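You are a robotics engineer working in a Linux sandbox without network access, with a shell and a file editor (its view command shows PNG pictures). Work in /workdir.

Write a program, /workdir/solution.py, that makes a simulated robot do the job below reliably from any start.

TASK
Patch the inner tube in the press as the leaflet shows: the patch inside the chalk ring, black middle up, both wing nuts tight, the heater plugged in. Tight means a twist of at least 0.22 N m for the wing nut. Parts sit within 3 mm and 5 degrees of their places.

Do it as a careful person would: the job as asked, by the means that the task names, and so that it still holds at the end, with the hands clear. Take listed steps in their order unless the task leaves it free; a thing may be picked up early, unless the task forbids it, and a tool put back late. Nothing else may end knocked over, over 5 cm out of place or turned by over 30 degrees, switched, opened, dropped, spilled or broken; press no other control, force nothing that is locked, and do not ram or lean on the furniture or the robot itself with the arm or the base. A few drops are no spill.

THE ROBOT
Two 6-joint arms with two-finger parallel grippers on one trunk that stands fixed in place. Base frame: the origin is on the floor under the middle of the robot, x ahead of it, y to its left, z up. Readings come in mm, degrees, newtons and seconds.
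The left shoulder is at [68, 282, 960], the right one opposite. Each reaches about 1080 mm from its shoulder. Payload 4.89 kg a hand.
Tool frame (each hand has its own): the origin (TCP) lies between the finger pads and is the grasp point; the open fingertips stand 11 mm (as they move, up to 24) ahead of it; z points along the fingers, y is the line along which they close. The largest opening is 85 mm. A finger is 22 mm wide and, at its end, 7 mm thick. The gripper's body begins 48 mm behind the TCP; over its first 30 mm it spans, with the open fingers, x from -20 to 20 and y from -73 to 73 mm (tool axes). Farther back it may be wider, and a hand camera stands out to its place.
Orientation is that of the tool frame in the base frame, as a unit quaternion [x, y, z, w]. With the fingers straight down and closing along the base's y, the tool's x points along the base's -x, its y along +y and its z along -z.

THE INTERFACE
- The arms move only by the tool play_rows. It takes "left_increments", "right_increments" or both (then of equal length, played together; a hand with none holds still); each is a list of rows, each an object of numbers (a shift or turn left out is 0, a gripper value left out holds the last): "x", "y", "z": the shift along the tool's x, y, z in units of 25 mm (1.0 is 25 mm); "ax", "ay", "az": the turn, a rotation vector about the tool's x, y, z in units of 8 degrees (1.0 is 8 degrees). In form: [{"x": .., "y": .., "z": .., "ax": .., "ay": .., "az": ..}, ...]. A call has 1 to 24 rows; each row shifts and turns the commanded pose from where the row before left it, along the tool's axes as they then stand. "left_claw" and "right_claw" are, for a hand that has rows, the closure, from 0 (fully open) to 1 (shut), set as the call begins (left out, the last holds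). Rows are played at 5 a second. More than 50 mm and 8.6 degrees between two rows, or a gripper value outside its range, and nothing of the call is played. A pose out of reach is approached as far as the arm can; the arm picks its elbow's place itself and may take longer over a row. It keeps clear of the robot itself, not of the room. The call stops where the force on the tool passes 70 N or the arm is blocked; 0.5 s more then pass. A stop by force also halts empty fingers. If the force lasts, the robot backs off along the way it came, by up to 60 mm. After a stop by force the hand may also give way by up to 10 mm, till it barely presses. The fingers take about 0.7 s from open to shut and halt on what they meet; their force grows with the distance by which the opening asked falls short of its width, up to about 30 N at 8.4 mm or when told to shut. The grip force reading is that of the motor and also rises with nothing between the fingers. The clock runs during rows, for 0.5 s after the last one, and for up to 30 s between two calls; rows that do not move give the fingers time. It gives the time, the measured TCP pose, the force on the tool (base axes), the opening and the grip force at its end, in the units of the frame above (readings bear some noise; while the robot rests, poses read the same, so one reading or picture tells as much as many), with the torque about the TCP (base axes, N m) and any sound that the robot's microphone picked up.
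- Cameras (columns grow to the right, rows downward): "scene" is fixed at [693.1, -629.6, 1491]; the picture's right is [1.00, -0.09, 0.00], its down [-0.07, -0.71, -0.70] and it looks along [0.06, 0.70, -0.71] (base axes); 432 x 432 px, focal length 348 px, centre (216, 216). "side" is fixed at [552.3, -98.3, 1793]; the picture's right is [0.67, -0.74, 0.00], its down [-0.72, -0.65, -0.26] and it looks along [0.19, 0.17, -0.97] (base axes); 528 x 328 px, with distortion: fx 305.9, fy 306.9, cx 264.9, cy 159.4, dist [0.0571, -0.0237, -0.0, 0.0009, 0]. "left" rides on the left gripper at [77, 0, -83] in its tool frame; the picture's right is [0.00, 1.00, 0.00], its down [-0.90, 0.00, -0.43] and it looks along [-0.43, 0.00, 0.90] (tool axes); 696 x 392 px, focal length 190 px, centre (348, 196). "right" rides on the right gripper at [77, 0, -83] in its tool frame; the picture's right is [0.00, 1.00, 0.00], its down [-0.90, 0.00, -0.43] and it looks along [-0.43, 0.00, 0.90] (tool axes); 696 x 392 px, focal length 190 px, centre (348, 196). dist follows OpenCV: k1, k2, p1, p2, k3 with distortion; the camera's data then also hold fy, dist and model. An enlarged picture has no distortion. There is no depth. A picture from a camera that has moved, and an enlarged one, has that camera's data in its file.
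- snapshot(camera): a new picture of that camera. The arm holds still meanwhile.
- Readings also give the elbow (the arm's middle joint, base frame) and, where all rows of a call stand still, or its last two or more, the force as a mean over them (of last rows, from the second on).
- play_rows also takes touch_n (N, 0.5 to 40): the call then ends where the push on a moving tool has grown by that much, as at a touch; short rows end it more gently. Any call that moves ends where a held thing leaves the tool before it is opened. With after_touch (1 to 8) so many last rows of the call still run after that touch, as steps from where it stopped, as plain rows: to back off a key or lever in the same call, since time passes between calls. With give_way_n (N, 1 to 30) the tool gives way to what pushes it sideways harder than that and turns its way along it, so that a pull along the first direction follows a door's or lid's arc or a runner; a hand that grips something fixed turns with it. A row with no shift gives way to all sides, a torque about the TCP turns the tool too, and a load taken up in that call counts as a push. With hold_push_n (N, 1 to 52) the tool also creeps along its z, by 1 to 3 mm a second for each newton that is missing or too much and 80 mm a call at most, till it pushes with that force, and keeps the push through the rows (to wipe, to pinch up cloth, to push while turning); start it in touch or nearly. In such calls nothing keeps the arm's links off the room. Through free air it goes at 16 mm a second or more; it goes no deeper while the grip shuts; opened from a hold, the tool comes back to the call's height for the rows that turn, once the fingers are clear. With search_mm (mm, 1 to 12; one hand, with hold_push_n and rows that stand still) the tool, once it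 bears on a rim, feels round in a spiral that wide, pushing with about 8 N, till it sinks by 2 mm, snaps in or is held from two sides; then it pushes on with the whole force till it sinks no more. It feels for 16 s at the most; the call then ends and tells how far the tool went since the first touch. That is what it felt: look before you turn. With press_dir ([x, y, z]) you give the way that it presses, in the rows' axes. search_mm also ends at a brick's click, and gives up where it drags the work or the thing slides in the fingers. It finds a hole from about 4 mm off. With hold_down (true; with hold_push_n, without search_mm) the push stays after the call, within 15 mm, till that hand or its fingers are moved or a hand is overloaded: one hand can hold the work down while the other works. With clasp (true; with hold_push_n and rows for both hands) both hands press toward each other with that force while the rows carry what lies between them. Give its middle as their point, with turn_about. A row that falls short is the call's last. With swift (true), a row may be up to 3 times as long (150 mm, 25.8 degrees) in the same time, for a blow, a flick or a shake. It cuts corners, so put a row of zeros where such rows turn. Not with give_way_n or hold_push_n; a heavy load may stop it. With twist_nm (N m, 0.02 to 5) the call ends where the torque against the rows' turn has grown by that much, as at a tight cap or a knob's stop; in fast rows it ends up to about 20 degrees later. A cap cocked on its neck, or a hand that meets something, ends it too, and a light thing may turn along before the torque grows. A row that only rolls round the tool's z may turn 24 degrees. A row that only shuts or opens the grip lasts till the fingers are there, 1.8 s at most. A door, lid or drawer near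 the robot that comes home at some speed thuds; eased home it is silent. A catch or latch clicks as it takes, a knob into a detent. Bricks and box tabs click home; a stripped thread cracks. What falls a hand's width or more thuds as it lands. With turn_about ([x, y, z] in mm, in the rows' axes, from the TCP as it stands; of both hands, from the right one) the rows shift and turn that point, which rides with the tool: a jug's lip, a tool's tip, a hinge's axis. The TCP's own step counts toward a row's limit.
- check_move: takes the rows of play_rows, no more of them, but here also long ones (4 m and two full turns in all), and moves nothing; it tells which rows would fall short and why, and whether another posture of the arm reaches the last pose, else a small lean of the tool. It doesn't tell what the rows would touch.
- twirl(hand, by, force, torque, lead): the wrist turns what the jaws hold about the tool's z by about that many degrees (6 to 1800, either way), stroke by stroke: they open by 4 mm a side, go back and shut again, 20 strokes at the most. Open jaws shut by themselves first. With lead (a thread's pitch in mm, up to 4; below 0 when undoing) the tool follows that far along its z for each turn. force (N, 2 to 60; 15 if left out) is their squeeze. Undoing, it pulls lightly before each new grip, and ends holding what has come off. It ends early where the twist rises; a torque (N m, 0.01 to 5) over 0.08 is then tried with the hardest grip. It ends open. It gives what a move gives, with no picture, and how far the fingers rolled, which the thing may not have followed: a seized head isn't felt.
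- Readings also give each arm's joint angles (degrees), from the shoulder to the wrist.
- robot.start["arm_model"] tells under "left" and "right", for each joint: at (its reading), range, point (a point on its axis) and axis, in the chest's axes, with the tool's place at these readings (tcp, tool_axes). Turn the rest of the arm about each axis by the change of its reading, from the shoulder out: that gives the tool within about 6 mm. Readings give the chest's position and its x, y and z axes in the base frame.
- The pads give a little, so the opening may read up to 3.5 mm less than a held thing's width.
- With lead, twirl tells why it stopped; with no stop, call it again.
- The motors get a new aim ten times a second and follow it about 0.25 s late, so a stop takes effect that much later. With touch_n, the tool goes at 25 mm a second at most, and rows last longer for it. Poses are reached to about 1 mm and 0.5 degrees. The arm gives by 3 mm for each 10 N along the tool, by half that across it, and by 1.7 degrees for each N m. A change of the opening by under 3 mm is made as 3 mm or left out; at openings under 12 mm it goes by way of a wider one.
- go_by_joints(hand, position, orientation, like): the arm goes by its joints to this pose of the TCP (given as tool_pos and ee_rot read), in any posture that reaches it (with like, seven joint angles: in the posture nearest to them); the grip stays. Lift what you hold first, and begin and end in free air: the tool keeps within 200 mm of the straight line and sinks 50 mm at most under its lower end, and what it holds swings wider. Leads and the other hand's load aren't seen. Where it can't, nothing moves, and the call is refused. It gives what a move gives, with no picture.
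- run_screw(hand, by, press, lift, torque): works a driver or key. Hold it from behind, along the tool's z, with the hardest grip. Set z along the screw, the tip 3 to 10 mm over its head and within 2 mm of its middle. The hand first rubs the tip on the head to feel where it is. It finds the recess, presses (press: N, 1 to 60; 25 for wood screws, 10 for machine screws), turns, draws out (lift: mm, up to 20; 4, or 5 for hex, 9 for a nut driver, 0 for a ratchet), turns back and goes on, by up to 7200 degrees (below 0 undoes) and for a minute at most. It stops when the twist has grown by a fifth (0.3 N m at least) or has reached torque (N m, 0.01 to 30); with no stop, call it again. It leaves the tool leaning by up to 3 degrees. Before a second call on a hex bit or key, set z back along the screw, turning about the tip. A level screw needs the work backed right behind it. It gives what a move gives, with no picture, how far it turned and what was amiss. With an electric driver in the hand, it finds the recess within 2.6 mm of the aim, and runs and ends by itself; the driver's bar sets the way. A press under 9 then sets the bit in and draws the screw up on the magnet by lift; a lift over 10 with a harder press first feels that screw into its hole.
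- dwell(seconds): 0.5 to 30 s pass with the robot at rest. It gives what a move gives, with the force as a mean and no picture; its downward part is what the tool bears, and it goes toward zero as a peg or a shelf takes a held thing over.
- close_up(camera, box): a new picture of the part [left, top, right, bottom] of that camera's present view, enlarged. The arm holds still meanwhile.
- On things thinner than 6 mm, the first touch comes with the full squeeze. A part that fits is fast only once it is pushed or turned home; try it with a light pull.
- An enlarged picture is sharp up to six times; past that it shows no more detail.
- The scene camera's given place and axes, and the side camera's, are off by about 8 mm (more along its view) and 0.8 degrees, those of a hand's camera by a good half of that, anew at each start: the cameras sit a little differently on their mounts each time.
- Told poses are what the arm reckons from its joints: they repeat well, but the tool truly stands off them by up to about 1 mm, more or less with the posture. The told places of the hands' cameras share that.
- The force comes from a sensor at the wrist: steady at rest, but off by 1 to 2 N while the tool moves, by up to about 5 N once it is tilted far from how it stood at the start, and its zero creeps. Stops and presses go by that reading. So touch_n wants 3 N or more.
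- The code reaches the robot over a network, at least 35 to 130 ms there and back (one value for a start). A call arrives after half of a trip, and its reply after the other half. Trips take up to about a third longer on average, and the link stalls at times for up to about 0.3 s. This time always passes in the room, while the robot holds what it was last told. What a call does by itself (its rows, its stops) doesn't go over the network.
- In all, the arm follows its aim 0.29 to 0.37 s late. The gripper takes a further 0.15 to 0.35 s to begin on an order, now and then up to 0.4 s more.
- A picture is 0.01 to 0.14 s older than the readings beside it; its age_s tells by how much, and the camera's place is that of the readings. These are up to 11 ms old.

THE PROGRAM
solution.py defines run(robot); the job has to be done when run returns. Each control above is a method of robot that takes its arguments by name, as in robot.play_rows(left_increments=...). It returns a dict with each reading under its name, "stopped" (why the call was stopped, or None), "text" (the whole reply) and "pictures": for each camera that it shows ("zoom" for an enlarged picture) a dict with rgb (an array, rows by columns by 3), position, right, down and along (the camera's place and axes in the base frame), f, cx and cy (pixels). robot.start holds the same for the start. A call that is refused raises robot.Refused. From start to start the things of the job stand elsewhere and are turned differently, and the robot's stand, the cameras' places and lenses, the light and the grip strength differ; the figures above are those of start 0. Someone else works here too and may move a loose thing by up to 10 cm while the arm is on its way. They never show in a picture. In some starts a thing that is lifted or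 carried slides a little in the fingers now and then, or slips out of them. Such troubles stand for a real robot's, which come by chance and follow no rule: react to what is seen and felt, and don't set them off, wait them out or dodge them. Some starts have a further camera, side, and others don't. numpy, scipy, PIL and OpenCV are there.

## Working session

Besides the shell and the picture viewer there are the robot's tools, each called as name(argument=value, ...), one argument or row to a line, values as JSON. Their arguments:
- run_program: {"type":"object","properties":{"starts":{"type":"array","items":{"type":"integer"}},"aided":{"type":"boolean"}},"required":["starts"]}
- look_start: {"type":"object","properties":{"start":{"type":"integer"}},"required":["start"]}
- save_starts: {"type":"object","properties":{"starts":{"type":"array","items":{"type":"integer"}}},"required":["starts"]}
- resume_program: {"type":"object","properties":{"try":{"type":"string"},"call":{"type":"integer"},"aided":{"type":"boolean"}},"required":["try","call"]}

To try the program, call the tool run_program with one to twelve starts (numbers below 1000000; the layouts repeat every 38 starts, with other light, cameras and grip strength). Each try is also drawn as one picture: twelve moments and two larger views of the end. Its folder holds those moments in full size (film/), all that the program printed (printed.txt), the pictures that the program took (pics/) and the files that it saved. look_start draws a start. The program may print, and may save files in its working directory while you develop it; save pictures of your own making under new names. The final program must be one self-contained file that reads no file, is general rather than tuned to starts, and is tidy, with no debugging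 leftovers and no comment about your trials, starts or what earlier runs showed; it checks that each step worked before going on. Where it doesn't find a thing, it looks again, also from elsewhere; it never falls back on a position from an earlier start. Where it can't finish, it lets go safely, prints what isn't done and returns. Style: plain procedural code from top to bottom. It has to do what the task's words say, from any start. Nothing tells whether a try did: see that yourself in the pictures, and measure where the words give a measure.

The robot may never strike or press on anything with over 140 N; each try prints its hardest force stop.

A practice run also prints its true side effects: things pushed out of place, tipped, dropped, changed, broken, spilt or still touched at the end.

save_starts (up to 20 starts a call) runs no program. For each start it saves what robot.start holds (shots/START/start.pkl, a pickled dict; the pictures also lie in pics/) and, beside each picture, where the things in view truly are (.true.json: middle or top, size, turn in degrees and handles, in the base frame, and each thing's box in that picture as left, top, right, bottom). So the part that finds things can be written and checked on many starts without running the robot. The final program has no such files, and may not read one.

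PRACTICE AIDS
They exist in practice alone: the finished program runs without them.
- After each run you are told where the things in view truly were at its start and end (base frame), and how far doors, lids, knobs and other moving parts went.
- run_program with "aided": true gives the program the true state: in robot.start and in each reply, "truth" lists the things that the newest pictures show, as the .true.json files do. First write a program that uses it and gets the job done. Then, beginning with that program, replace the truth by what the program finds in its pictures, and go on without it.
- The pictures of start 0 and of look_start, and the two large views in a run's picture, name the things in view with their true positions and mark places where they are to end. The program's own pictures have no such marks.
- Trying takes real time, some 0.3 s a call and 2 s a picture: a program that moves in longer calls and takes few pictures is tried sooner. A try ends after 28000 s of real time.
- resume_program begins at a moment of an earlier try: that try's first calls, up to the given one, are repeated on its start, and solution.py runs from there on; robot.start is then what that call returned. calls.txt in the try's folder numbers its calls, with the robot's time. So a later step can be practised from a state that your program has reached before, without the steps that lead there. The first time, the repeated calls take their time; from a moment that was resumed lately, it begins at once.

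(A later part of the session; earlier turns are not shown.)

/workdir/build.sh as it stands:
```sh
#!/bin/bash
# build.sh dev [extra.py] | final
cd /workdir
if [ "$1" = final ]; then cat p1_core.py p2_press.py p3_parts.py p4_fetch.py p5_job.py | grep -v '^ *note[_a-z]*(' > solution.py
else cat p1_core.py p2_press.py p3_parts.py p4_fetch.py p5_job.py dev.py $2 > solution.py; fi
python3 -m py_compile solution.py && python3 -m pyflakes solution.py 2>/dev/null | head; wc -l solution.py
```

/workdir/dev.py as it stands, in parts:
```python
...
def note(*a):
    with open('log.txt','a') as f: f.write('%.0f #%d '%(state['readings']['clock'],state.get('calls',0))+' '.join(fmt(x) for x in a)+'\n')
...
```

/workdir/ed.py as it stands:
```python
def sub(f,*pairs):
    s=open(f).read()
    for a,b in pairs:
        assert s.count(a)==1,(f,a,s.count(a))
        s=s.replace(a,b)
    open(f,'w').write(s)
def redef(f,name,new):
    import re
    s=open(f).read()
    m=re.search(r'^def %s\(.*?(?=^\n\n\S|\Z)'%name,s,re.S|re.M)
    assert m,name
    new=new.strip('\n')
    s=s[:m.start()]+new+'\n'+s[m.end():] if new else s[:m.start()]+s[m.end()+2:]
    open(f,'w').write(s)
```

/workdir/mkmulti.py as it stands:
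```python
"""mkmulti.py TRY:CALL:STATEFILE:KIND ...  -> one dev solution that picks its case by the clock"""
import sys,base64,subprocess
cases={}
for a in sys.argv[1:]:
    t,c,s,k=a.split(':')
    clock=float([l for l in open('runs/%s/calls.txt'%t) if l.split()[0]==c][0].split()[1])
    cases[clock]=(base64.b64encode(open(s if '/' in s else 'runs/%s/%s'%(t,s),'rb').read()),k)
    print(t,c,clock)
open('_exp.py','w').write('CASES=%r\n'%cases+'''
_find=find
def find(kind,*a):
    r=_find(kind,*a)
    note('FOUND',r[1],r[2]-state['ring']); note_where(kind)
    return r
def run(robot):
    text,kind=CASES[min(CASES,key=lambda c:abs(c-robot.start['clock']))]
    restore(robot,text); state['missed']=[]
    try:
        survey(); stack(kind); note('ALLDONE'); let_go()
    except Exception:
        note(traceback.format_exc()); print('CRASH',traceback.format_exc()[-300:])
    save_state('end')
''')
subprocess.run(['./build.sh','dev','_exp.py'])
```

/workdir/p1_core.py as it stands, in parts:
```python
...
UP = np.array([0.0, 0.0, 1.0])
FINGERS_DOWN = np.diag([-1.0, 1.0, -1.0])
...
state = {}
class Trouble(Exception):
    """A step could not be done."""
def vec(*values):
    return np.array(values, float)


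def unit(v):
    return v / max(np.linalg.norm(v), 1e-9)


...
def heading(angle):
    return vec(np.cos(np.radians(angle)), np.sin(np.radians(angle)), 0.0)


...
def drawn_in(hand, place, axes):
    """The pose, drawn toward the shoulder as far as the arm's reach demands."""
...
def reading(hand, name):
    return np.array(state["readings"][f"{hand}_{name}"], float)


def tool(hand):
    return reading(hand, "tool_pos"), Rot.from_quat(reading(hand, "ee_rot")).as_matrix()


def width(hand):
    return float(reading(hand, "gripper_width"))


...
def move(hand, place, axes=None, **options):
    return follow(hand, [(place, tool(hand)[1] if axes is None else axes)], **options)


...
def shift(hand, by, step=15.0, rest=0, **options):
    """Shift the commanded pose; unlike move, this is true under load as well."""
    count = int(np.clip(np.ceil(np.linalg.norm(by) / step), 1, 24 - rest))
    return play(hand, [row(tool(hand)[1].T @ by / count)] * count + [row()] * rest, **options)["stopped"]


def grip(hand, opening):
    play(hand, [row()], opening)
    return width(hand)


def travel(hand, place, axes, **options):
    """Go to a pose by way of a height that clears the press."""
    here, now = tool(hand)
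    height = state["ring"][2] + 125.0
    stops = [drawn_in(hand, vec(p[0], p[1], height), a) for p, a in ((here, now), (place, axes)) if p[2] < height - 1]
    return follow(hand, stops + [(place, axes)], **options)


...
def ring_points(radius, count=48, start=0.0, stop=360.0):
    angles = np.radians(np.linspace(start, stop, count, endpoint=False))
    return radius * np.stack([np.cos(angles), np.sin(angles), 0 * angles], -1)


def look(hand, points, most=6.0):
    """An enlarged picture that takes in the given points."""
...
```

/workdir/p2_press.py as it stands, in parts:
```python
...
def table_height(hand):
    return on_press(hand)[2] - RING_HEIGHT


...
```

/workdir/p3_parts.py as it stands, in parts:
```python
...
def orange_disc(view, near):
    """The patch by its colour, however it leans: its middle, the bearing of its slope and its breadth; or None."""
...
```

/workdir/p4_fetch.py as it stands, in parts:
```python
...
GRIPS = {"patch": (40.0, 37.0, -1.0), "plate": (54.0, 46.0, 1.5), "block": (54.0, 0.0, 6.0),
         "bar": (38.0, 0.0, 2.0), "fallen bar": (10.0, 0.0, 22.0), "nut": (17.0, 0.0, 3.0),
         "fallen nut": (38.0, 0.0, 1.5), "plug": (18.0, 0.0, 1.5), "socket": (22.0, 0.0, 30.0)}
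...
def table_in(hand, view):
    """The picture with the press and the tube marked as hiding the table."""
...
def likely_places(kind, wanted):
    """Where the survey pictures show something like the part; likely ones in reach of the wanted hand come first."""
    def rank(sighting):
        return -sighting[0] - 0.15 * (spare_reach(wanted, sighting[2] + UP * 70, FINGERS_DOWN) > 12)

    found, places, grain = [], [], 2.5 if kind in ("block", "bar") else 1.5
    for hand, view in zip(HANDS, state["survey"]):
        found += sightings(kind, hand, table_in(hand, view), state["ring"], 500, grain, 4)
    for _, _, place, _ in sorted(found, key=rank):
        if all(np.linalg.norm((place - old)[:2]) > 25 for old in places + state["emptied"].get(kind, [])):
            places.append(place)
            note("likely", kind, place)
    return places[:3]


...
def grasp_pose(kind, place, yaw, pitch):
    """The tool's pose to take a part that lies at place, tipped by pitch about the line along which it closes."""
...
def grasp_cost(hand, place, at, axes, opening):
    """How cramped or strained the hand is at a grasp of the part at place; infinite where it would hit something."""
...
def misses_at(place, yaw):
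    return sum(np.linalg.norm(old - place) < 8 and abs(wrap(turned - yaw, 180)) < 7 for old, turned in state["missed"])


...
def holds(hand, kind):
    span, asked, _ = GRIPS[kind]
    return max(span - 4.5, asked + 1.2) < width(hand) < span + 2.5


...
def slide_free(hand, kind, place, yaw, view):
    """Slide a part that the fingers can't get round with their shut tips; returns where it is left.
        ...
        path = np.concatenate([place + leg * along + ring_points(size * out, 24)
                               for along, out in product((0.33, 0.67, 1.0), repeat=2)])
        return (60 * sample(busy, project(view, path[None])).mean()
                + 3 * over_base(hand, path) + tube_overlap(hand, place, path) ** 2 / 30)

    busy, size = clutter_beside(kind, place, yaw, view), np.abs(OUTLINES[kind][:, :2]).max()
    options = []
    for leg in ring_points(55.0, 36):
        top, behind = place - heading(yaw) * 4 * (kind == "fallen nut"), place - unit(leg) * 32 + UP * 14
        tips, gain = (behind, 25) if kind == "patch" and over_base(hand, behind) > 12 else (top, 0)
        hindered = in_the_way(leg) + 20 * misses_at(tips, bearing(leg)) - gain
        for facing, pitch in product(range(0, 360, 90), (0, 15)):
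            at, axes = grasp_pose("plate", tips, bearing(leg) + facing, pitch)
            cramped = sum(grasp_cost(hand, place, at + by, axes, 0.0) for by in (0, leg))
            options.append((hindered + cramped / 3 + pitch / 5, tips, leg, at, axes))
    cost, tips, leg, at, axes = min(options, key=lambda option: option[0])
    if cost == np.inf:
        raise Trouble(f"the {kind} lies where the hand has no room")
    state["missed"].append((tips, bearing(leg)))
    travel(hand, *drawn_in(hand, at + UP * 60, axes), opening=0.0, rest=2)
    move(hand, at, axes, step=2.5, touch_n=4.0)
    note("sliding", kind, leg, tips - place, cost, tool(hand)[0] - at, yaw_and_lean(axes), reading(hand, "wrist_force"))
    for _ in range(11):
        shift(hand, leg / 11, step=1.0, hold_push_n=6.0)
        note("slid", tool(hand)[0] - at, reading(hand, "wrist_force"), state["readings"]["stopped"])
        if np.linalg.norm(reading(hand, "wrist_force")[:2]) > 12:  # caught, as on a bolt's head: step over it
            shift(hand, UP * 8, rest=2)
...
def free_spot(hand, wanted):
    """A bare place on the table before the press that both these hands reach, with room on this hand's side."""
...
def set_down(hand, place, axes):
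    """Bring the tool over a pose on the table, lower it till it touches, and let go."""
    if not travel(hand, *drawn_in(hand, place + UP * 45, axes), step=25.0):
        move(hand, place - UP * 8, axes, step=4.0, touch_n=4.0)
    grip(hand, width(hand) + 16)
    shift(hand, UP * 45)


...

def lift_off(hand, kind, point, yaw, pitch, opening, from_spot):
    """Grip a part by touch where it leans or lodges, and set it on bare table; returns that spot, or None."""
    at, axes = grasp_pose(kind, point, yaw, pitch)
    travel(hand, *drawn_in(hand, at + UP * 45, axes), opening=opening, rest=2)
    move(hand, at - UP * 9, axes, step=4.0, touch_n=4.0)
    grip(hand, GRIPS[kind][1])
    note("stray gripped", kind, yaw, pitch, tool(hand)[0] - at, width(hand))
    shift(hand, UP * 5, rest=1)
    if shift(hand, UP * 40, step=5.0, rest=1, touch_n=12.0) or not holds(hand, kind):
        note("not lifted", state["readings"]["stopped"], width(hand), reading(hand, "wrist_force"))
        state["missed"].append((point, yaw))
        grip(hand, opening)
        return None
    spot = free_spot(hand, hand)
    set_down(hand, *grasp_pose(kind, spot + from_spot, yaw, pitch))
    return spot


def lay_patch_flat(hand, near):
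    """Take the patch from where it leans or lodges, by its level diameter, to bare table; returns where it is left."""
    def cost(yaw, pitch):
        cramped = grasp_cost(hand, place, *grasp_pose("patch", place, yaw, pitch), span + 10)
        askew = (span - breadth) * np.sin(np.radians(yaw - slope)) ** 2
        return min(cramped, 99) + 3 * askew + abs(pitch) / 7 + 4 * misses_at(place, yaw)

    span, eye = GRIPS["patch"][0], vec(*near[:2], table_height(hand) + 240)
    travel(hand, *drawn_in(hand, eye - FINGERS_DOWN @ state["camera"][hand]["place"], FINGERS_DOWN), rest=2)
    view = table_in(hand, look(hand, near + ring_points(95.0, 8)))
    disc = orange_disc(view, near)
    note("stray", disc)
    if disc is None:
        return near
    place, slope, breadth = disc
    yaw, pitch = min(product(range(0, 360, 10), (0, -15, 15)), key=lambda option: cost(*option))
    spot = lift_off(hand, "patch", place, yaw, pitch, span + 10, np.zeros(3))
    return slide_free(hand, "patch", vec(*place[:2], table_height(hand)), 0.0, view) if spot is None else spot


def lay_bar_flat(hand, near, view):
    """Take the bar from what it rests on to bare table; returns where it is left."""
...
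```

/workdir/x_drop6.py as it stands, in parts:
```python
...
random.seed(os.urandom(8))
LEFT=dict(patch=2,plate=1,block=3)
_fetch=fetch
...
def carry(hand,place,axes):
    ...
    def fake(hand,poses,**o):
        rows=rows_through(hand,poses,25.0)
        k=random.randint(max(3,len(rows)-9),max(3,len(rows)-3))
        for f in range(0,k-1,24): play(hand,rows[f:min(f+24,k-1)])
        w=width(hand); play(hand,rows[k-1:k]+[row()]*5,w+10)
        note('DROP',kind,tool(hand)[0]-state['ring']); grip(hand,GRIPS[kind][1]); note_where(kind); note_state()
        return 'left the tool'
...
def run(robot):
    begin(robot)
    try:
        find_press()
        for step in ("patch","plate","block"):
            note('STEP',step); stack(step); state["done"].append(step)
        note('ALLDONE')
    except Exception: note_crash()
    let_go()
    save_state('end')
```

resume_program(
  try="118_start205",
  call=49,
  aided=true,
)

```text
start 205: the program ran to its end; ended at 219 s after 92 calls; force stops 0; side effects: none; picture: runs/122_start205/film.png
truly, at the start (base frame, mm): rubber patch middle [677.0, 23.0, 761.0], turned -68.0 degrees; round mould plate middle [686.0, 110.0, 744.0], turned -91.0 degrees; heater block middle [696.0, 246.0, 762.0], turned -3.0 degrees; clamp bar middle [715.0, -394.0, 745.0], turned -70.0 degrees; wing nut middle [624.0, -145.0, 750.0], turned 112.0 degrees; wing nut middle [641.0, -81.0, 750.0], turned 138.0 degrees; heater plug middle [909.0, -248.0, 749.0], turned 88.0 degrees; patch rest middle [677.0, 23.0, 750.0], turned -68.0 degrees
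truly, at the end (base frame, mm): rubber patch middle [790.0, -116.0, 781.0], turned -25.0 degrees; round mould plate middle [686.0, 110.0, 744.0], turned -91.0 degrees; heater block middle [696.0, 246.0, 762.0], turned -3.0 degrees; clamp bar middle [715.0, -394.0, 745.0], turned -70.0 degrees; wing nut middle [624.0, -145.0, 750.0], turned 112.0 degrees; wing nut middle [641.0, -81.0, 750.0], turned 138.0 degrees; heater plug middle [909.0, -248.0, 749.0], turned 88.0 degrees; blue lead middle [679.0, 411.0, 743.0]; orange lead middle [679.0, 509.0, 743.0]; blue plug middle [776.0, 434.0, 746.0], turned -90.0 degrees; orange plug middle [776.0, 486.0, 746.0], turned -90.0 degrees
```

```bash
cd /workdir && for d in runs/122_*; do echo == $d; grep -E "where|slid|gripped|stack|DONE|Trouble|limit" $d/log.txt | head -60 | cut -c1-150; done
```

```text
== runs/122_start205
97 #435   where patch (((-55 95 -29) 29))
110 #444 gripped patch 54.50 [0.40] [-0.08 0.39 10.5] [-0.50 -0.20 0.80]
114 #450   where patch (((-55 95 -29) 29))
128 #459 gripped patch 47.20 [0.60] [0.05 0.18 12.0] [0.40 0.40 0.70]
134 #465   where patch (((-55 95 -29) 29))
144 #470 stray gripped patch 0 0 [-0.16 -3.9 9.3] 38.80
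159 #475 sliding patch [0.00 55.0 0.00] [0.00 -32.0 14.0] -21.25 [0.34 -0.31 3.2] (90.00 [0.00 0.00]) [-0.20 0.20 0.50]
160 #476 slid [0.54 3.7 3.0] [-0.20 -4.0 6.0] None
162 #477 slid [0.74 8.1 3.2] [-0.70 -3.3 5.9] None
164 #478 slid [0.44 13.5 3.1] [-0.90 -4.2 6.9] None
166 #479 slid [0.44 19.2 3.2] [0.10 -3.8 5.8] None
167 #480 slid [0.54 24.2 2.91] [0.10 -3.4 6.2] None
169 #481 slid [0.54 30.0 0.11] [-0.30 -0.50 1.10] None
171 #482 slid [0.24 33.8 0.11] [0.10 -3.7 5.5] None
172 #483 slid [-0.56 40.2 -3.2] [0.10 0.20 -0.20] None
174 #484 slid [0.74 43.8 -9.1] [-0.30 -4.2 6.4] None
176 #485 slid [0.84 48.8 -9.1] [0.10 -4.2 5.9] None
177 #486 slid [0.64 54.3 -9.0] [-1.00 -3.7 5.6] None
183 #491   where patch (((-55 121 -39) 0))
200 #501 gripped patch 39.20 [8.2] [0.59 -0.09 1.37] [0.40 0.50 3.3]
216 #515   stack  patch(0,-1,1) t0
216 #516 ALLDONE
```

```bash
cd /workdir; sed -e 's/LEFT=dict(patch=2,plate=1,block=3)/LEFT=dict(patch=4)/' -e 's/("patch","plate","block")/("patch",)/' -e 's/len(rows)-9/len(rows)-8/; s/len(rows)-3))/len(rows)-4))/' x_drop6.py > x_drop9.py && ./build.sh dev x_drop9.py && cat > psum.py <<'E'
import sys,glob,re
for d in sorted(glob.glob('runs/%s_*'%sys.argv[1])):
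    out=[];drop=False
    for l in open(d+'/log.txt'):
        w=l.split()
        if 'DROP' in l: drop=True; out.append('\n   '+w[1]+' D')
        elif 'left the tool' in l: out.append('\n   '+w[1]+' SLIP')
        elif '  where' in l:
            p=re.sub(r'[()]','',l.split(None,4)[4] if len(w)>4 else '').split()
            p='(%s)'%','.join(p[:4])
            if drop or p!=last: out.append(p)
            last=p; drop=False
        elif 'stray gripped' in l: out.append('L')
        elif 'not lifted' in l: out[-1]+='x'
        elif ' gripped ' in l: out.append('g%d'%float([x for x in w[3:] if x[0].isdigit()][0]))
        elif 'sliding' in l: out.append('R' if ' 14.0]' in l else 'S')
        elif 'passed its limit' in l or 'blocked' in l: out.append('FORCE'+w[1])
        elif 'ALLDONE' in l: out.append('DONE')
        elif 'Trouble:' in l or 'Error' in l: out.append(l.strip())
    print(d,' '.join(out))
E
```

```text
1776 solution.py
```

run_program(
  starts=[160,163,165,167,169,173,174,179,182,205],
  aided=true,
)

```text
start 160: the program ran to its end; ended at 269 s after 186 calls; force stops 0; side effects: none; picture: runs/123_start160/film.png
truly, at the start (base frame, mm): rubber patch middle [744.0, 82.0, 761.0], turned -102.0 degrees; round mould plate middle [724.0, -36.0, 744.0], turned 0.0 degrees; heater block middle [704.0, 225.0, 762.0], turned 29.0 degrees; clamp bar middle [777.0, -325.0, 745.0], turned 96.0 degrees; wing nut middle [915.0, -243.0, 750.0], turned -136.0 degrees; wing nut middle [772.0, -386.0, 750.0], turned -45.0 degrees; heater plug middle [989.0, -215.0, 749.0], turned 82.0 degrees; patch rest middle [744.0, 82.0, 750.0], turned -102.0 degrees
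truly, at the end (base frame, mm): rubber patch middle [799.0, -162.0, 750.0], turned 147.0 degrees; round mould plate middle [724.0, -36.0, 744.0], turned 0.0 degrees; heater block middle [704.0, 225.0, 762.0], turned 29.0 degrees; clamp bar middle [777.0, -325.0, 745.0], turned 96.0 degrees; wing nut middle [915.0, -243.0, 750.0], turned -136.0 degrees; wing nut middle [772.0, -386.0, 750.0], turned -45.0 degrees; heater plug middle [989.0, -215.0, 749.0], turned 82.0 degrees; blue lead middle [729.0, 461.0, 743.0]; orange lead middle [729.0, 559.0, 743.0]

start 163: the program ran to its end; ended at 267 s after 182 calls; force stops 0; side effects: none; picture: runs/123_start163/film.png
truly, at the start (base frame, mm): rubber patch middle [636.0, -28.0, 761.0], turned -125.0 degrees; round mould plate middle [667.0, -165.0, 744.0], turned -105.0 degrees; heater block middle [690.0, 125.0, 762.0], turned 47.0 degrees; clamp bar middle [687.0, -411.0, 745.0], turned -106.0 degrees; wing nut middle [606.0, -295.0, 750.0], turned 124.0 degrees; wing nut middle [731.0, -313.0, 750.0], turned 75.0 degrees; heater plug middle [953.0, -287.0, 749.0], turned 84.0 degrees; patch rest middle [636.0, -28.0, 750.0], turned -125.0 degrees; blue lead middle [679.0, 361.0, 743.0]; blue plug middle [776.0, 338.0, 746.0], turned -90.0 degrees; blue plug middle [776.0, 384.0, 746.0], turned -90.0 degrees
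truly, at the end (base frame, mm): rubber patch middle [790.0, -165.0, 781.0], turned 172.0 degrees; round mould plate middle [667.0, -165.0, 744.0], turned -105.0 degrees; heater block middle [690.0, 125.0, 762.0], turned 47.0 degrees; clamp bar middle [687.0, -411.0, 745.0], turned -106.0 degrees; wing nut middle [606.0, -295.0, 750.0], turned 124.0 degrees; wing nut middle [731.0, -313.0, 750.0], turned 75.0 degrees; heater plug middle [953.0, -287.0, 749.0], turned 84.0 degrees; orange lead middle [679.0, 459.0, 743.0]; blue lead middle [679.0, 361.0, 743.0]; orange plug middle [776.0, 436.0, 746.0], turned -90.0 degrees; orange plug middle [776.0, 482.0, 746.0], turned -90.0 degrees

start 165: the program ran to its end; ended at 342 s after 221 calls; force stops 0; side effects: none; picture: runs/123_start165/film.png
truly, at the start (base frame, mm): rubber patch middle [709.0, 96.0, 761.0], turned -86.0 degrees; round mould plate middle [706.0, -82.0, 744.0], turned 157.0 degrees; heater block middle [759.0, 266.0, 762.0], turned -137.0 degrees; clamp bar middle [763.0, -336.0, 745.0], turned -61.0 degrees; wing nut middle [698.0, -219.0, 750.0], turned 22.0 degrees; wing nut middle [764.0, -221.0, 750.0], turned 144.0 degrees; heater plug middle [974.0, -171.0, 749.0], turned 83.0 degrees; patch rest middle [709.0, 96.0, 750.0], turned -86.0 degrees; blue lead middle [729.0, 461.0, 743.0]; blue plug middle [826.0, 438.0, 746.0], turned -90.0 degrees
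truly, at the end (base frame, mm): rubber patch middle [840.0, -66.0, 781.0], turned 87.0 degrees; round mould plate middle [706.0, -82.0, 744.0], turned 157.0 degrees; heater block middle [759.0, 266.0, 762.0], turned -137.0 degrees; clamp bar middle [763.0, -336.0, 745.0], turned -61.0 degrees; wing nut middle [698.0, -219.0, 750.0], turned 22.0 degrees; wing nut middle [764.0, -221.0, 750.0], turned 144.0 degrees; heater plug middle [974.0, -171.0, 749.0], turned 83.0 degrees; blue lead middle [729.0, 461.0, 743.0]; orange lead middle [729.0, 559.0, 743.0]

start 167: the program ran to its end; ended at 244 s after 160 calls; force stops 0; side effects: none; picture: runs/123_start167/film.png
truly, at the start (base frame, mm): rubber patch middle [677.0, 23.0, 761.0], turned -68.0 degrees; round mould plate middle [686.0, 110.0, 744.0], turned -91.0 degrees; heater block middle [696.0, 246.0, 762.0], turned -3.0 degrees; clamp bar middle [715.0, -394.0, 745.0], turned -70.0 degrees; wing nut middle [624.0, -145.0, 750.0], turned 112.0 degrees; wing nut middle [641.0, -81.0, 750.0], turned 138.0 degrees; heater plug middle [909.0, -248.0, 749.0], turned 88.0 degrees; patch rest middle [677.0, 23.0, 750.0], turned -68.0 degrees; blue lead middle [679.0, 411.0, 743.0]
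truly, at the end (base frame, mm): rubber patch middle [761.0, -5.0, 759.0], turned -21.0 degrees; round mould plate middle [686.0, 110.0, 744.0], turned -91.0 degrees; heater block middle [696.0, 246.0, 762.0], turned -3.0 degrees; clamp bar middle [715.0, -394.0, 745.0], turned -70.0 degrees; wing nut middle [624.0, -145.0, 750.0], turned 112.0 degrees; wing nut middle [641.0, -81.0, 750.0], turned 138.0 degrees; heater plug middle [909.0, -248.0, 749.0], turned 88.0 degrees; blue lead middle [679.0, 411.0, 743.0]; orange lead middle [679.0, 509.0, 743.0]; blue plug middle [776.0, 434.0, 746.0], turned -90.0 degrees; orange plug middle [776.0, 486.0, 746.0], turned -90.0 degrees

start 169: the program ran to its end; ended at 113 s after 68 calls; force stops 0; side effects: none; picture: runs/123_start169/film.png
truly, at the start (base frame, mm): rubber patch middle [666.0, 31.0, 761.0], turned -100.0 degrees; round mould plate middle [695.0, 260.0, 744.0], turned 18.0 degrees; heater block middle [816.0, 305.0, 762.0], turned -81.0 degrees; clamp bar middle [977.0, -344.0, 745.0], turned 72.0 degrees; wing nut middle [811.0, -357.0, 750.0], turned -45.0 degrees; wing nut middle [675.0, -197.0, 750.0], turned -76.0 degrees; heater plug middle [961.0, -153.0, 749.0], turned 83.0 degrees; patch rest middle [666.0, 31.0, 750.0], turned -100.0 degrees
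truly, at the end (base frame, mm): rubber patch middle [807.0, 93.0, 759.0], turned -115.0 degrees; round mould plate middle [695.0, 260.0, 744.0], turned 18.0 degrees; heater block middle [816.0, 305.0, 762.0], turned -81.0 degrees; clamp bar middle [977.0, -344.0, 745.0], turned 72.0 degrees; wing nut middle [811.0, -357.0, 750.0], turned -45.0 degrees; wing nut middle [675.0, -197.0, 750.0], turned -76.0 degrees; heater plug middle [961.0, -153.0, 749.0], turned 83.0 degrees; blue lead middle [729.0, 511.0, 743.0]; orange lead middle [729.0, 609.0, 743.0]

start 173: the program ran to its end; ended at 173 s after 102 calls; force stops 0; side effects: none; picture: runs/123_start173/film.png
truly, at the start (base frame, mm): rubber patch middle [685.0, 132.0, 761.0], turned -73.0 degrees; round mould plate middle [735.0, 271.0, 744.0], turned -43.0 degrees; heater block middle [656.0, 404.0, 762.0], turned 24.0 degrees; clamp bar middle [793.0, -265.0, 745.0], turned 85.0 degrees; wing nut middle [707.0, -3.0, 750.0], turned -170.0 degrees; wing nut middle [691.0, -149.0, 750.0], turned -92.0 degrees; heater plug middle [999.0, -80.0, 749.0], turned 86.0 degrees; patch rest middle [685.0, 132.0, 750.0], turned -73.0 degrees
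truly, at the end (base frame, mm): rubber patch middle [799.0, -39.0, 771.0], turned -70.0 degrees; round mould plate middle [735.0, 271.0, 744.0], turned -43.0 degrees; heater block middle [656.0, 404.0, 762.0], turned 24.0 degrees; clamp bar middle [793.0, -265.0, 745.0], turned 85.0 degrees; wing nut middle [707.0, -3.0, 750.0], turned -170.0 degrees; wing nut middle [691.0, -150.0, 750.0], turned -92.0 degrees; heater plug middle [999.0, -80.0, 749.0], turned 86.0 degrees; blue lead middle [729.0, 561.0, 743.0]

start 174: the program ran to its end; ended at 257 s after 188 calls; force stops 0; side effects: none; picture: runs/123_start174/film.png
truly, at the start (base frame, mm): rubber patch middle [529.0, -54.0, 761.0], turned -111.0 degrees; round mould plate middle [658.0, 186.0, 744.0], turned -154.0 degrees; heater block middle [626.0, 61.0, 762.0], turned -178.0 degrees; clamp bar middle [589.0, -402.0, 745.0], turned -98.0 degrees; wing nut middle [568.0, -203.0, 750.0], turned 9.0 degrees; wing nut middle [562.0, -156.0, 750.0], turned 92.0 degrees; heater plug middle [836.0, -228.0, 749.0], turned 80.0 degrees; patch rest middle [529.0, -54.0, 750.0], turned -111.0 degrees
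truly, at the end (base frame, mm): rubber patch middle [690.0, -115.0, 781.0], turned -69.0 degrees; round mould plate middle [658.0, 186.0, 744.0], turned -154.0 degrees; heater block middle [626.0, 62.0, 762.0], turned -176.0 degrees; clamp bar middle [589.0, -402.0, 745.0], turned -98.0 degrees; wing nut middle [568.0, -203.0, 750.0], turned 9.0 degrees; wing nut middle [562.0, -156.0, 750.0], turned 92.0 degrees; heater plug middle [836.0, -228.0, 749.0], turned 80.0 degrees; blue lead middle [579.0, 411.0, 743.0]; orange lead middle [579.0, 509.0, 743.0]; blue plug middle [676.0, 434.0, 746.0], turned -90.0 degrees; orange plug middle [676.0, 486.0, 746.0], turned -90.0 degrees; blue plug middle [676.0, 388.0, 746.0], turned -90.0 degrees; orange plug middle [676.0, 532.0, 746.0], turned -90.0 degrees; purple plug middle [676.0, 584.0, 746.0], turned -90.0 degrees

start 179: the program ran to its end; ended at 385 s after 256 calls; force stops 0; side effects: none; picture: runs/123_start179/film.png
truly, at the start (base frame, mm): rubber patch middle [655.0, 101.0, 761.0], turned -65.0 degrees; round mould plate middle [613.0, -55.0, 744.0], turned -23.0 degrees; heater block middle [624.0, 322.0, 762.0], turned 37.0 degrees; clamp bar middle [685.0, -374.0, 745.0], turned -89.0 degrees; wing nut middle [612.0, -201.0, 750.0], turned -34.0 degrees; wing nut middle [669.0, -274.0, 750.0], turned 71.0 degrees; heater plug middle [885.0, -194.0, 749.0], turned 91.0 degrees; patch rest middle [655.0, 101.0, 750.0], turned -65.0 degrees; heater lead middle [954.0, -200.0, 744.0]
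truly, at the end (base frame, mm): rubber patch middle [741.0, -66.0, 781.0], turned -47.0 degrees; round mould plate middle [614.0, -56.0, 744.0], turned -23.0 degrees; heater block middle [624.0, 322.0, 762.0], turned 37.0 degrees; clamp bar middle [685.0, -374.0, 745.0], turned -89.0 degrees; wing nut middle [612.0, -201.0, 750.0], turned -34.0 degrees; wing nut middle [669.0, -274.0, 750.0], turned 71.0 degrees; heater plug middle [885.0, -194.0, 749.0], turned 91.0 degrees; blue lead middle [629.0, 461.0, 743.0]; orange lead middle [629.0, 559.0, 743.0]; blue plug middle [726.0, 438.0, 746.0], turned -90.0 degrees; blue plug middle [726.0, 484.0, 746.0], turned -90.0 degrees; orange plug middle [726.0, 536.0, 746.0], turned -90.0 degrees; orange plug middle [726.0, 582.0, 746.0], turned -90.0 degrees

start 182: the program ran to its end; ended at 239 s after 168 calls; force stops 0; side effects: none; picture: runs/123_start182/film.png
truly, at the start (base frame, mm): rubber patch middle [741.0, 56.0, 761.0], turned -62.0 degrees; round mould plate middle [701.0, 93.0, 744.0], turned 140.0 degrees; heater block middle [733.0, 194.0, 762.0], turned 92.0 degrees; clamp bar middle [802.0, -321.0, 745.0], turned 114.0 degrees; wing nut middle [713.0, -161.0, 750.0], turned 164.0 degrees; wing nut middle [669.0, 111.0, 750.0], turned -95.0 degrees; heater plug middle [997.0, -200.0, 749.0], turned 83.0 degrees; patch rest middle [741.0, 56.0, 750.0], turned -62.0 degrees
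truly, at the end (base frame, mm): rubber patch middle [841.0, -66.0, 781.0], turned -145.0 degrees; round mould plate middle [700.0, 94.0, 744.0], turned 140.0 degrees; heater block middle [733.0, 194.0, 762.0], turned 92.0 degrees; clamp bar middle [802.0, -321.0, 745.0], turned 114.0 degrees; wing nut middle [713.0, -161.0, 750.0], turned 164.0 degrees; wing nut middle [669.0, 111.0, 750.0], turned -95.0 degrees; heater plug middle [997.0, -200.0, 749.0], turned 83.0 degrees; blue lead middle [729.0, 461.0, 743.0]; orange lead middle [729.0, 559.0, 743.0]

start 205: the program ran to its end; ended at 141 s after 86 calls; force stops 0; side effects: none; picture: runs/123_start205/film.png
truly, at the start (base frame, mm): rubber patch middle [677.0, 23.0, 761.0], turned -68.0 degrees; round mould plate middle [686.0, 110.0, 744.0], turned -91.0 degrees; heater block middle [696.0, 246.0, 762.0], turned -3.0 degrees; clamp bar middle [715.0, -394.0, 745.0], turned -70.0 degrees; wing nut middle [624.0, -145.0, 750.0], turned 112.0 degrees; wing nut middle [641.0, -81.0, 750.0], turned 138.0 degrees; heater plug middle [909.0, -248.0, 749.0], turned 88.0 degrees; patch rest middle [677.0, 23.0, 750.0], turned -68.0 degrees
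truly, at the end (base frame, mm): rubber patch middle [754.0, -30.0, 771.0], turned -70.0 degrees; round mould plate middle [686.0, 110.0, 744.0], turned -91.0 degrees; heater block middle [696.0, 246.0, 762.0], turned -3.0 degrees; clamp bar middle [715.0, -394.0, 745.0], turned -70.0 degrees; wing nut middle [624.0, -145.0, 750.0], turned 112.0 degrees; wing nut middle [641.0, -81.0, 750.0], turned 138.0 degrees; heater plug middle [909.0, -248.0, 749.0], turned 88.0 degrees; blue lead middle [679.0, 411.0, 743.0]; orange lead middle [679.0, 509.0, 743.0]; blue plug middle [776.0, 434.0, 746.0], turned -90.0 degrees; orange plug middle [776.0, 486.0, 746.0], turned -90.0 degrees
```

```bash
cd /workdir && cp final_v10.py solution.py; sed -i 's/out=\[\];drop=False/out=[];drop=False;last=None/' psum.py; python3 psum.py 123
```

```text
runs/123_start160 (-96,147,-19,0) g39 
   #46 D (-51,106,-32,19) g47 g46 Lx R (-47,130,-39,0) g39 
   #128 D (-67,130,-34,167) L (-155,-60,-39,180) g40 
   #165 D (-41,-97,-30,153) Lx <run_path>.Trouble: the patch lies where the hand has no room
runs/123_start163 (-154,137,-19,0) g39 
   #47 D () g39 
   #75 D (-51,133,-39,180) g39 
   #97 D (-78,128,-39,0) g54 g39 
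   #133 D (-26,78,3,1) L (-155,-79,-39,0) g39 DONE
runs/123_start165 (-131,161,-19,0) g39 
   #47 D (-81,102,-32,158) Lx R () g37 (-171,92,-39,180) g38 
   #108 D () g38 
   #130 D (-89,86,-32,159) L (-157,-96,-39,180) g40 
   #165 D (-81,-92,-30,27) g39 g40 DONE
runs/123_start167 (-113,138,-19,0) g40 
   #47 D (-61,102,-31,22) g47 g47 Lx R (-59,125,-39,0) g37 g39 
   #138 D (-29,110,-21,71) Lx <run_path>.Trouble: the patch lies where the hand has no room
runs/123_start169 (-174,46,-19,0) g39 
   #47 D (-33,108,-21,63) Lx <run_path>.Trouble: the patch lies where the hand has no room
runs/123_start173 (-155,97,-19,0) g39 
   #44 D (-163,114,-25,43) L (-155,-124,-39,0) g39 
   #81 D (-41,-73,-9,107) Lx <run_path>.Trouble: the patch lies where the hand has no room
runs/123_start174 (-161,61,-19,0) g39 
   #44 D (-107,80,-39,0) g39 
   #66 D (-92,83,-32,19) g40 
   #88 D (-118,70,-35,11) g39 
   #110 D (-83,82,-30,25) g47 g47 L (-156,259,-39,0) g39 DONE
runs/123_start179 (-85,166,-19,0) g39 
   #47 D (-75,151,-25,43) Lx S (-135,76,-39,0) g38 
   #96 D (-110,77,-34,13) g47 g47 Lx S (-157,48,-34,12) g54 g39 
   #186 D (-73,95,-29,28) g38 (-156,-84,-39,0) g40 
   #221 D (-110,-84,-39,0) g39 DONE
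runs/123_start182 (-99,121,-19,0) g39 
   #47 D (-58,157,-39,180) g39 
   #69 D (-73,104,-29,10) g39 
   #91 D (-82,106,-27,35) L (-157,-179,-39,0) g39 
   #133 D (-93,-132,-39,0) g40 DONE
runs/123_start205 (-113,138,-19,0) g40 
   #44 D (-66,108,-32,18) g38 
   #63 D (-36,85,-9,73) Lx <run_path>.Trouble: the patch lies where the hand has no room
```

```bash
cd /workdir; for s in 160 167 169 173 205; do grep -E "stray |not lifted" runs/123_start$s/log.txt | grep -v "inspect\|FOUND" | tail -3 | cut -c1-120; ls runs/123_start$s | grep state_ | tr '\n' ' '; grep -A3 DROP runs/123_start$s/log.txt | tail -2 | cut -c1-60; done; python3 - <<'E'
from ed import *
redef('p4_fetch.py','lift_off','''def lift_off(hand, kind, point, yaw, pitch, opening, from_spot, aside=0.0):
    """Grip a part by touch where it leans or lodges, and set it on bare table; returns that spot, or None.

    The fingers come down aside of it by so much along their breadth, and then feel their way in.
    """
    (at, axes), offset = grasp_pose(kind, point, yaw, pitch), heading(yaw) * aside
    travel(hand, *drawn_in(hand, at + offset + UP * 45, axes), opening=opening, rest=2)
    move(hand, at + offset - UP * 9, axes, step=4.0, touch_n=4.0)
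    if aside:
        shift(hand, -offset, step=1.5, touch_n=6.0)
    grip(hand, GRIPS[kind][1])
    note("stray gripped", kind, yaw, pitch, aside, tool(hand)[0] - at, width(hand))
    shift(hand, UP * 5 + offset / 3, rest=1)
    if shift(hand, UP * 40, step=5.0, rest=1, touch_n=12.0) or not holds(hand, kind):
        note("not lifted", state["readings"]["stopped"], width(hand), reading(hand, "wrist_force"))
        state["missed"].append((point, yaw))
        grip(hand, opening)
        return None
    spot = free_spot(hand, hand)
    set_down(hand, *grasp_pose(kind, spot + from_spot, yaw, pitch))
    return spot
''')
redef('p4_fetch.py','lay_patch_flat','''def lay_patch_flat(hand, near):
    """Take the patch from where it leans or lodges, by its level diameter, to bare table; returns where it is left."""
    def cost(yaw, pitch, aside):
        at, axes = grasp_pose("patch", place + heading(yaw) * aside, yaw, pitch)
        askew = (span - breadth) * np.sin(np.radians(yaw - slope)) ** 2
        return (min(grasp_cost(hand, place, at, axes, span + 10), 99) + 3 * askew
                + abs(pitch) / 7 + abs(aside) / 3 + 4 * misses_at(place, yaw))

    span, eye = GRIPS["patch"][0], vec(*near[:2], table_height(hand) + 240)
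    travel(hand, *drawn_in(hand, eye - FINGERS_DOWN @ state["camera"][hand]["place"], FINGERS_DOWN), rest=2)
    view = table_in(hand, look(hand, near + ring_points(95.0, 8)))
    disc = orange_disc(view, near)
    note("stray", disc)
    if disc is None:
        return near
    place, slope, breadth = disc
    options = product(range(0, 360, 10), (0, -15, 15), (0, -10, 10, -20, 20))
    yaw, pitch, aside = min(options, key=lambda option: cost(*option))
    spot = lift_off(hand, "patch", place, yaw, pitch, span + 10, np.zeros(3), aside)
    return slide_free(hand, "patch", vec(*place[:2], table_height(hand)), 0.0, view) if spot is None else spot
''')
sub('p4_fetch.py',
 ('        top, behind = place - heading(yaw) * 4 * (kind == "fallen nut"), place - unit(leg) * 32 + UP * 14\n',
  '        top = place - heading(yaw) * 4 * (kind == "fallen nut") + unit(leg) * 10 * (kind == "patch")\n        behind = place - unit(leg) * 32 + UP * 14\n'),
 ('        raise Trouble(f"the {kind} lies where the hand has no room")\n    state["missed"]','        return place\n    state["missed"]'))
E
```

```text
255 #179 stray ([797.7 -162.1 732.7] -120.97 38.71)
261 #182 stray gripped patch 60 0 [0.85 -0.11 49.6] 37.40
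264 #184 not lifted None 37.10 [-0.30 0.10 0.00]
state_131.pkl state_168.pkl state_49.pkl state_end.pkl 250 #172 placed patch (0.00 0.00) [0.00 0.00 0.00]
250 #173   stack  
222 #152 stray ([761.0 -4.9 757.3] 157.90 15.24)
233 #156 stray gripped patch 160 0 [-0.59 -0.34 23.3] 37.60
236 #158 not lifted None 37.20 [0.20 0.70 -0.30]
state_141.pkl state_50.pkl state_end.pkl 217 #145 placed patch (0.00 0.00) [0.00 0.00 0.00]
217 #146   stack  
93 #61 stray ([807.3 92.5 763.3] 147.67 25.41)
103 #64 stray gripped patch 150 0 [-0.05 1.13 15.4] 37.20
106 #66 not lifted None 36.80 [-0.20 0.20 -0.80]
state_50.pkl state_end.pkl 88 #54 placed patch (0.00 0.00) [0.00 0.00 0.00]
88 #55   stack  
156 #95 stray ([799.4 -37.6 770.4] -169.50 13.25)
163 #98 stray gripped patch 10 0 [-0.08 -1.67 7.3] 37.60
166 #100 not lifted None 37.20 [0.30 0.10 -0.40]
state_47.pkl state_84.pkl state_end.pkl 150 #88 placed patch (0.00 0.11) [-55.3 -67.9 0.00]
150 #89   stack  
121 #79 stray ([754.8 -30.2 768.9] 154.85 14.45)
130 #82 stray gripped patch 150 0 [-0.12 0.74 14.4] 37.60
134 #84 not lifted None 37.20 [-0.50 0.20 -0.60]
state_47.pkl state_66.pkl state_end.pkl 106 #70 placed patch (0.00 0.06) [0.00 0.00 0.00]
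106 #71   stack  
```

```bash
cd /workdir && cat > mk5.sh <<'X'
python3 mkmulti.py 123_start160:173:state_168.pkl:patch 123_start167:146:state_141.pkl:patch 123_start169:55:state_50.pkl:patch 123_start173:89:state_84.pkl:patch 123_start205:71:state_66.pkl:patch >/dev/null && cat >> solution.py <<'E'
_find2=find
N=[0]
def find(*a):
    N[0]+=1
    if N[0]>10: raise Trouble('enough')
    return _find2(*a)
def print(*a): pass
E
X
bash mk5.sh
```

```text
(no output)
```

resume_program(
  try="123_start160",
  call=173,
  aided=true,
)

```text
start 160: the program ran to its end; ended at 401 s after 108 calls; force stops 0; side effects: none; picture: runs/124_start160/film.png
truly, at the start (base frame, mm): rubber patch middle [744.0, 82.0, 761.0], turned -102.0 degrees; round mould plate middle [724.0, -36.0, 744.0], turned 0.0 degrees; heater block middle [704.0, 225.0, 762.0], turned 29.0 degrees; clamp bar middle [777.0, -325.0, 745.0], turned 96.0 degrees; wing nut middle [915.0, -243.0, 750.0], turned -136.0 degrees; wing nut middle [772.0, -386.0, 750.0], turned -45.0 degrees; heater plug middle [989.0, -215.0, 749.0], turned 82.0 degrees; patch rest middle [744.0, 82.0, 750.0], turned -102.0 degrees
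truly, at the end (base frame, mm): rubber patch middle [785.0, -182.0, 759.0], turned 110.0 degrees; round mould plate middle [724.0, -36.0, 744.0], turned 0.0 degrees; heater block middle [704.0, 225.0, 762.0], turned 29.0 degrees; clamp bar middle [777.0, -325.0, 745.0], turned 96.0 degrees; wing nut middle [915.0, -243.0, 750.0], turned -136.0 degrees; wing nut middle [772.0, -386.0, 750.0], turned -45.0 degrees; heater plug middle [989.0, -215.0, 749.0], turned 82.0 degrees; heater lead middle [1051.0, -206.0, 744.0]; punctured inner tube middle [1053.0, -65.0, 760.0]; patch rest middle [743.0, 80.0, 750.0], turned -101.0 degrees; leaflet middle [1194.0, -81.0, 1033.0], turned -90.0 degrees; blue lead middle [729.0, 461.0, 743.0]; orange lead middle [729.0, 559.0, 743.0]
```

resume_program(
  try="123_start167",
  call=146,
  aided=true,
)

```text
start 167: the program ran to its end; ended at 324 s after 72 calls; force stops 1, the hardest at 70 N; side effects: none; picture: runs/125_start167/film.png
truly, at the start (base frame, mm): rubber patch middle [677.0, 23.0, 761.0], turned -68.0 degrees; round mould plate middle [686.0, 110.0, 744.0], turned -91.0 degrees; heater block middle [696.0, 246.0, 762.0], turned -3.0 degrees; clamp bar middle [715.0, -394.0, 745.0], turned -70.0 degrees; wing nut middle [624.0, -145.0, 750.0], turned 112.0 degrees; wing nut middle [641.0, -81.0, 750.0], turned 138.0 degrees; heater plug middle [909.0, -248.0, 749.0], turned 88.0 degrees; patch rest middle [677.0, 23.0, 750.0], turned -68.0 degrees; blue lead middle [679.0, 411.0, 743.0]
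truly, at the end (base frame, mm): rubber patch middle [790.0, -114.0, 781.0], turned -41.0 degrees; round mould plate middle [686.0, 110.0, 744.0], turned -91.0 degrees; heater block middle [696.0, 246.0, 762.0], turned -3.0 degrees; clamp bar middle [715.0, -394.0, 745.0], turned -70.0 degrees; wing nut middle [624.0, -145.0, 750.0], turned 112.0 degrees; wing nut middle [641.0, -81.0, 750.0], turned 138.0 degrees; heater plug middle [909.0, -248.0, 749.0], turned 88.0 degrees; blue lead middle [679.0, 411.0, 743.0]; orange lead middle [679.0, 509.0, 743.0]; blue plug middle [776.0, 434.0, 746.0], turned -90.0 degrees; orange plug middle [776.0, 486.0, 746.0], turned -90.0 degrees
```

resume_program(
  try="123_start169",
  call=55,
  aided=true,
)

```text
start 169: the program ran to its end; ended at 176 s after 50 calls; force stops 0; side effects: none; picture: runs/126_start169/film.png
truly, at the start (base frame, mm): rubber patch middle [666.0, 31.0, 761.0], turned -100.0 degrees; round mould plate middle [695.0, 260.0, 744.0], turned 18.0 degrees; heater block middle [816.0, 305.0, 762.0], turned -81.0 degrees; clamp bar middle [977.0, -344.0, 745.0], turned 72.0 degrees; wing nut middle [811.0, -357.0, 750.0], turned -45.0 degrees; wing nut middle [675.0, -197.0, 750.0], turned -76.0 degrees; heater plug middle [961.0, -153.0, 749.0], turned 83.0 degrees; patch rest middle [666.0, 31.0, 750.0], turned -100.0 degrees
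truly, at the end (base frame, mm): rubber patch middle [841.0, -14.0, 781.0], turned -132.0 degrees; round mould plate middle [695.0, 260.0, 744.0], turned 18.0 degrees; heater block middle [816.0, 305.0, 762.0], turned -81.0 degrees; clamp bar middle [977.0, -344.0, 745.0], turned 72.0 degrees; wing nut middle [811.0, -357.0, 750.0], turned -45.0 degrees; wing nut middle [674.0, -203.0, 750.0], turned -66.0 degrees; heater plug middle [961.0, -153.0, 749.0], turned 83.0 degrees; blue lead middle [729.0, 511.0, 743.0]
```

resume_program(
  try="123_start173",
  call=89,
  aided=true,
)

```text
start 173: the program ran to its end; ended at 298 s after 95 calls; force stops 0; side effects: none; picture: runs/127_start173/film.png
truly, at the start (base frame, mm): rubber patch middle [685.0, 132.0, 761.0], turned -73.0 degrees; round mould plate middle [735.0, 271.0, 744.0], turned -43.0 degrees; heater block middle [656.0, 404.0, 762.0], turned 24.0 degrees; clamp bar middle [793.0, -265.0, 745.0], turned 85.0 degrees; wing nut middle [707.0, -3.0, 750.0], turned -170.0 degrees; wing nut middle [691.0, -149.0, 750.0], turned -92.0 degrees; heater plug middle [999.0, -80.0, 749.0], turned 86.0 degrees; patch rest middle [685.0, 132.0, 750.0], turned -73.0 degrees
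truly, at the end (base frame, mm): rubber patch middle [841.0, 36.0, 781.0], turned 103.0 degrees; round mould plate middle [735.0, 271.0, 744.0], turned -43.0 degrees; heater block middle [656.0, 404.0, 762.0], turned 24.0 degrees; clamp bar middle [793.0, -265.0, 745.0], turned 85.0 degrees; wing nut middle [707.0, -3.0, 750.0], turned -170.0 degrees; wing nut middle [691.0, -150.0, 750.0], turned -92.0 degrees; heater plug middle [999.0, -80.0, 749.0], turned 86.0 degrees; blue lead middle [729.0, 561.0, 743.0]
```

resume_program(
  try="123_start205",
  call=71,
  aided=true,
)

```text
start 205: the program ran to its end; ended at 302 s after 126 calls; force stops 0; side effects: none; picture: runs/128_start205/film.png
truly, at the start (base frame, mm): rubber patch middle [677.0, 23.0, 761.0], turned -68.0 degrees; round mould plate middle [686.0, 110.0, 744.0], turned -91.0 degrees; heater block middle [696.0, 246.0, 762.0], turned -3.0 degrees; clamp bar middle [715.0, -394.0, 745.0], turned -70.0 degrees; wing nut middle [624.0, -145.0, 750.0], turned 112.0 degrees; wing nut middle [641.0, -81.0, 750.0], turned 138.0 degrees; heater plug middle [909.0, -248.0, 749.0], turned 88.0 degrees; patch rest middle [677.0, 23.0, 750.0], turned -68.0 degrees
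truly, at the end (base frame, mm): rubber patch middle [791.0, -115.0, 781.0], turned -102.0 degrees; round mould plate middle [686.0, 110.0, 744.0], turned -91.0 degrees; heater block middle [696.0, 246.0, 762.0], turned -3.0 degrees; clamp bar middle [715.0, -394.0, 745.0], turned -70.0 degrees; wing nut middle [624.0, -145.0, 750.0], turned 112.0 degrees; wing nut middle [641.0, -81.0, 750.0], turned 138.0 degrees; heater plug middle [909.0, -248.0, 749.0], turned 88.0 degrees; blue lead middle [679.0, 411.0, 743.0]; orange lead middle [679.0, 509.0, 743.0]; blue plug middle [776.0, 434.0, 746.0], turned -90.0 degrees
```

```bash
cd /workdir && cp final_v10.py solution.py; for r in 124 125 126 127 128; do python3 psum.py $r; grep -hE "stray gripped|stray \(" runs/${r}_*/log.txt | head -6 | cut -c1-110; done
```

```text
runs/124_start160 (-41,-97,-30,153) Lx S (-37,-106,-32,160) Lx S (-55,-117,-21,90) DONE <run_path>.Trouble: enough
267 #180 stray ([798.0 -162.2 732.6] -123.96 38.65)
276 #184 stray gripped patch 10 0 -10 [-1.46 4.8 23.2] 38.20
315 #207 stray ([801.8 -170.8 736.8] -162.85 36.95)
326 #211 stray gripped patch 20 0 -20 [-2.21 -1.32 17.5] 37.10
runs/125_start167 (-29,110,-21,71) L (-133,-129,-39,0) g39 FORCE#183 g40 DONE
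246 #155 stray ([761.1 -4.8 756.9] 158.33 15.22)
256 #159 stray gripped patch 340 0 -20 [-11.0 4.8 -3.9] 38.70
runs/126_start169 (-33,108,-21,63) L (-136,-147,-39,0) g39 
   #92 SLIP DONE
113 #63 stray ([808.0 93.2 753.3] 159.39 19.50)
124 #67 stray gripped patch 340 0 -20 [-7.5 2.51 -0.08] 39.20
runs/127_start173 (-41,-73,-9,107) L (-140,-118,-39,180) g40 g39 (-36,0,42,132) (-156,-136,-39,0) g38 DONE
169 #96 stray ([799.1 -37.8 770.0] -169.59 13.17)
181 #100 stray gripped patch 10 15 -20 [-0.66 0.05 -9.3] 39.60
runs/128_start205 (-36,85,-9,73) L (-135,-127,-39,0) g39 
   #101 SLIP (-59,-99,-30,25) g54 g47 Lx R (-59,-122,-39,0) g39 DONE
124 #78 stray ([755.1 -30.2 769.1] 155.01 14.43)
134 #82 stray gripped patch 340 0 -20 [-8.5 2.74 -7.4] 39.60
222 #144 stray ([730.8 -212.8 744.0] -90.54 36.54)
229 #147 stray gripped patch 10 0 0 [-0.28 0.80 12.4] 37.60
```

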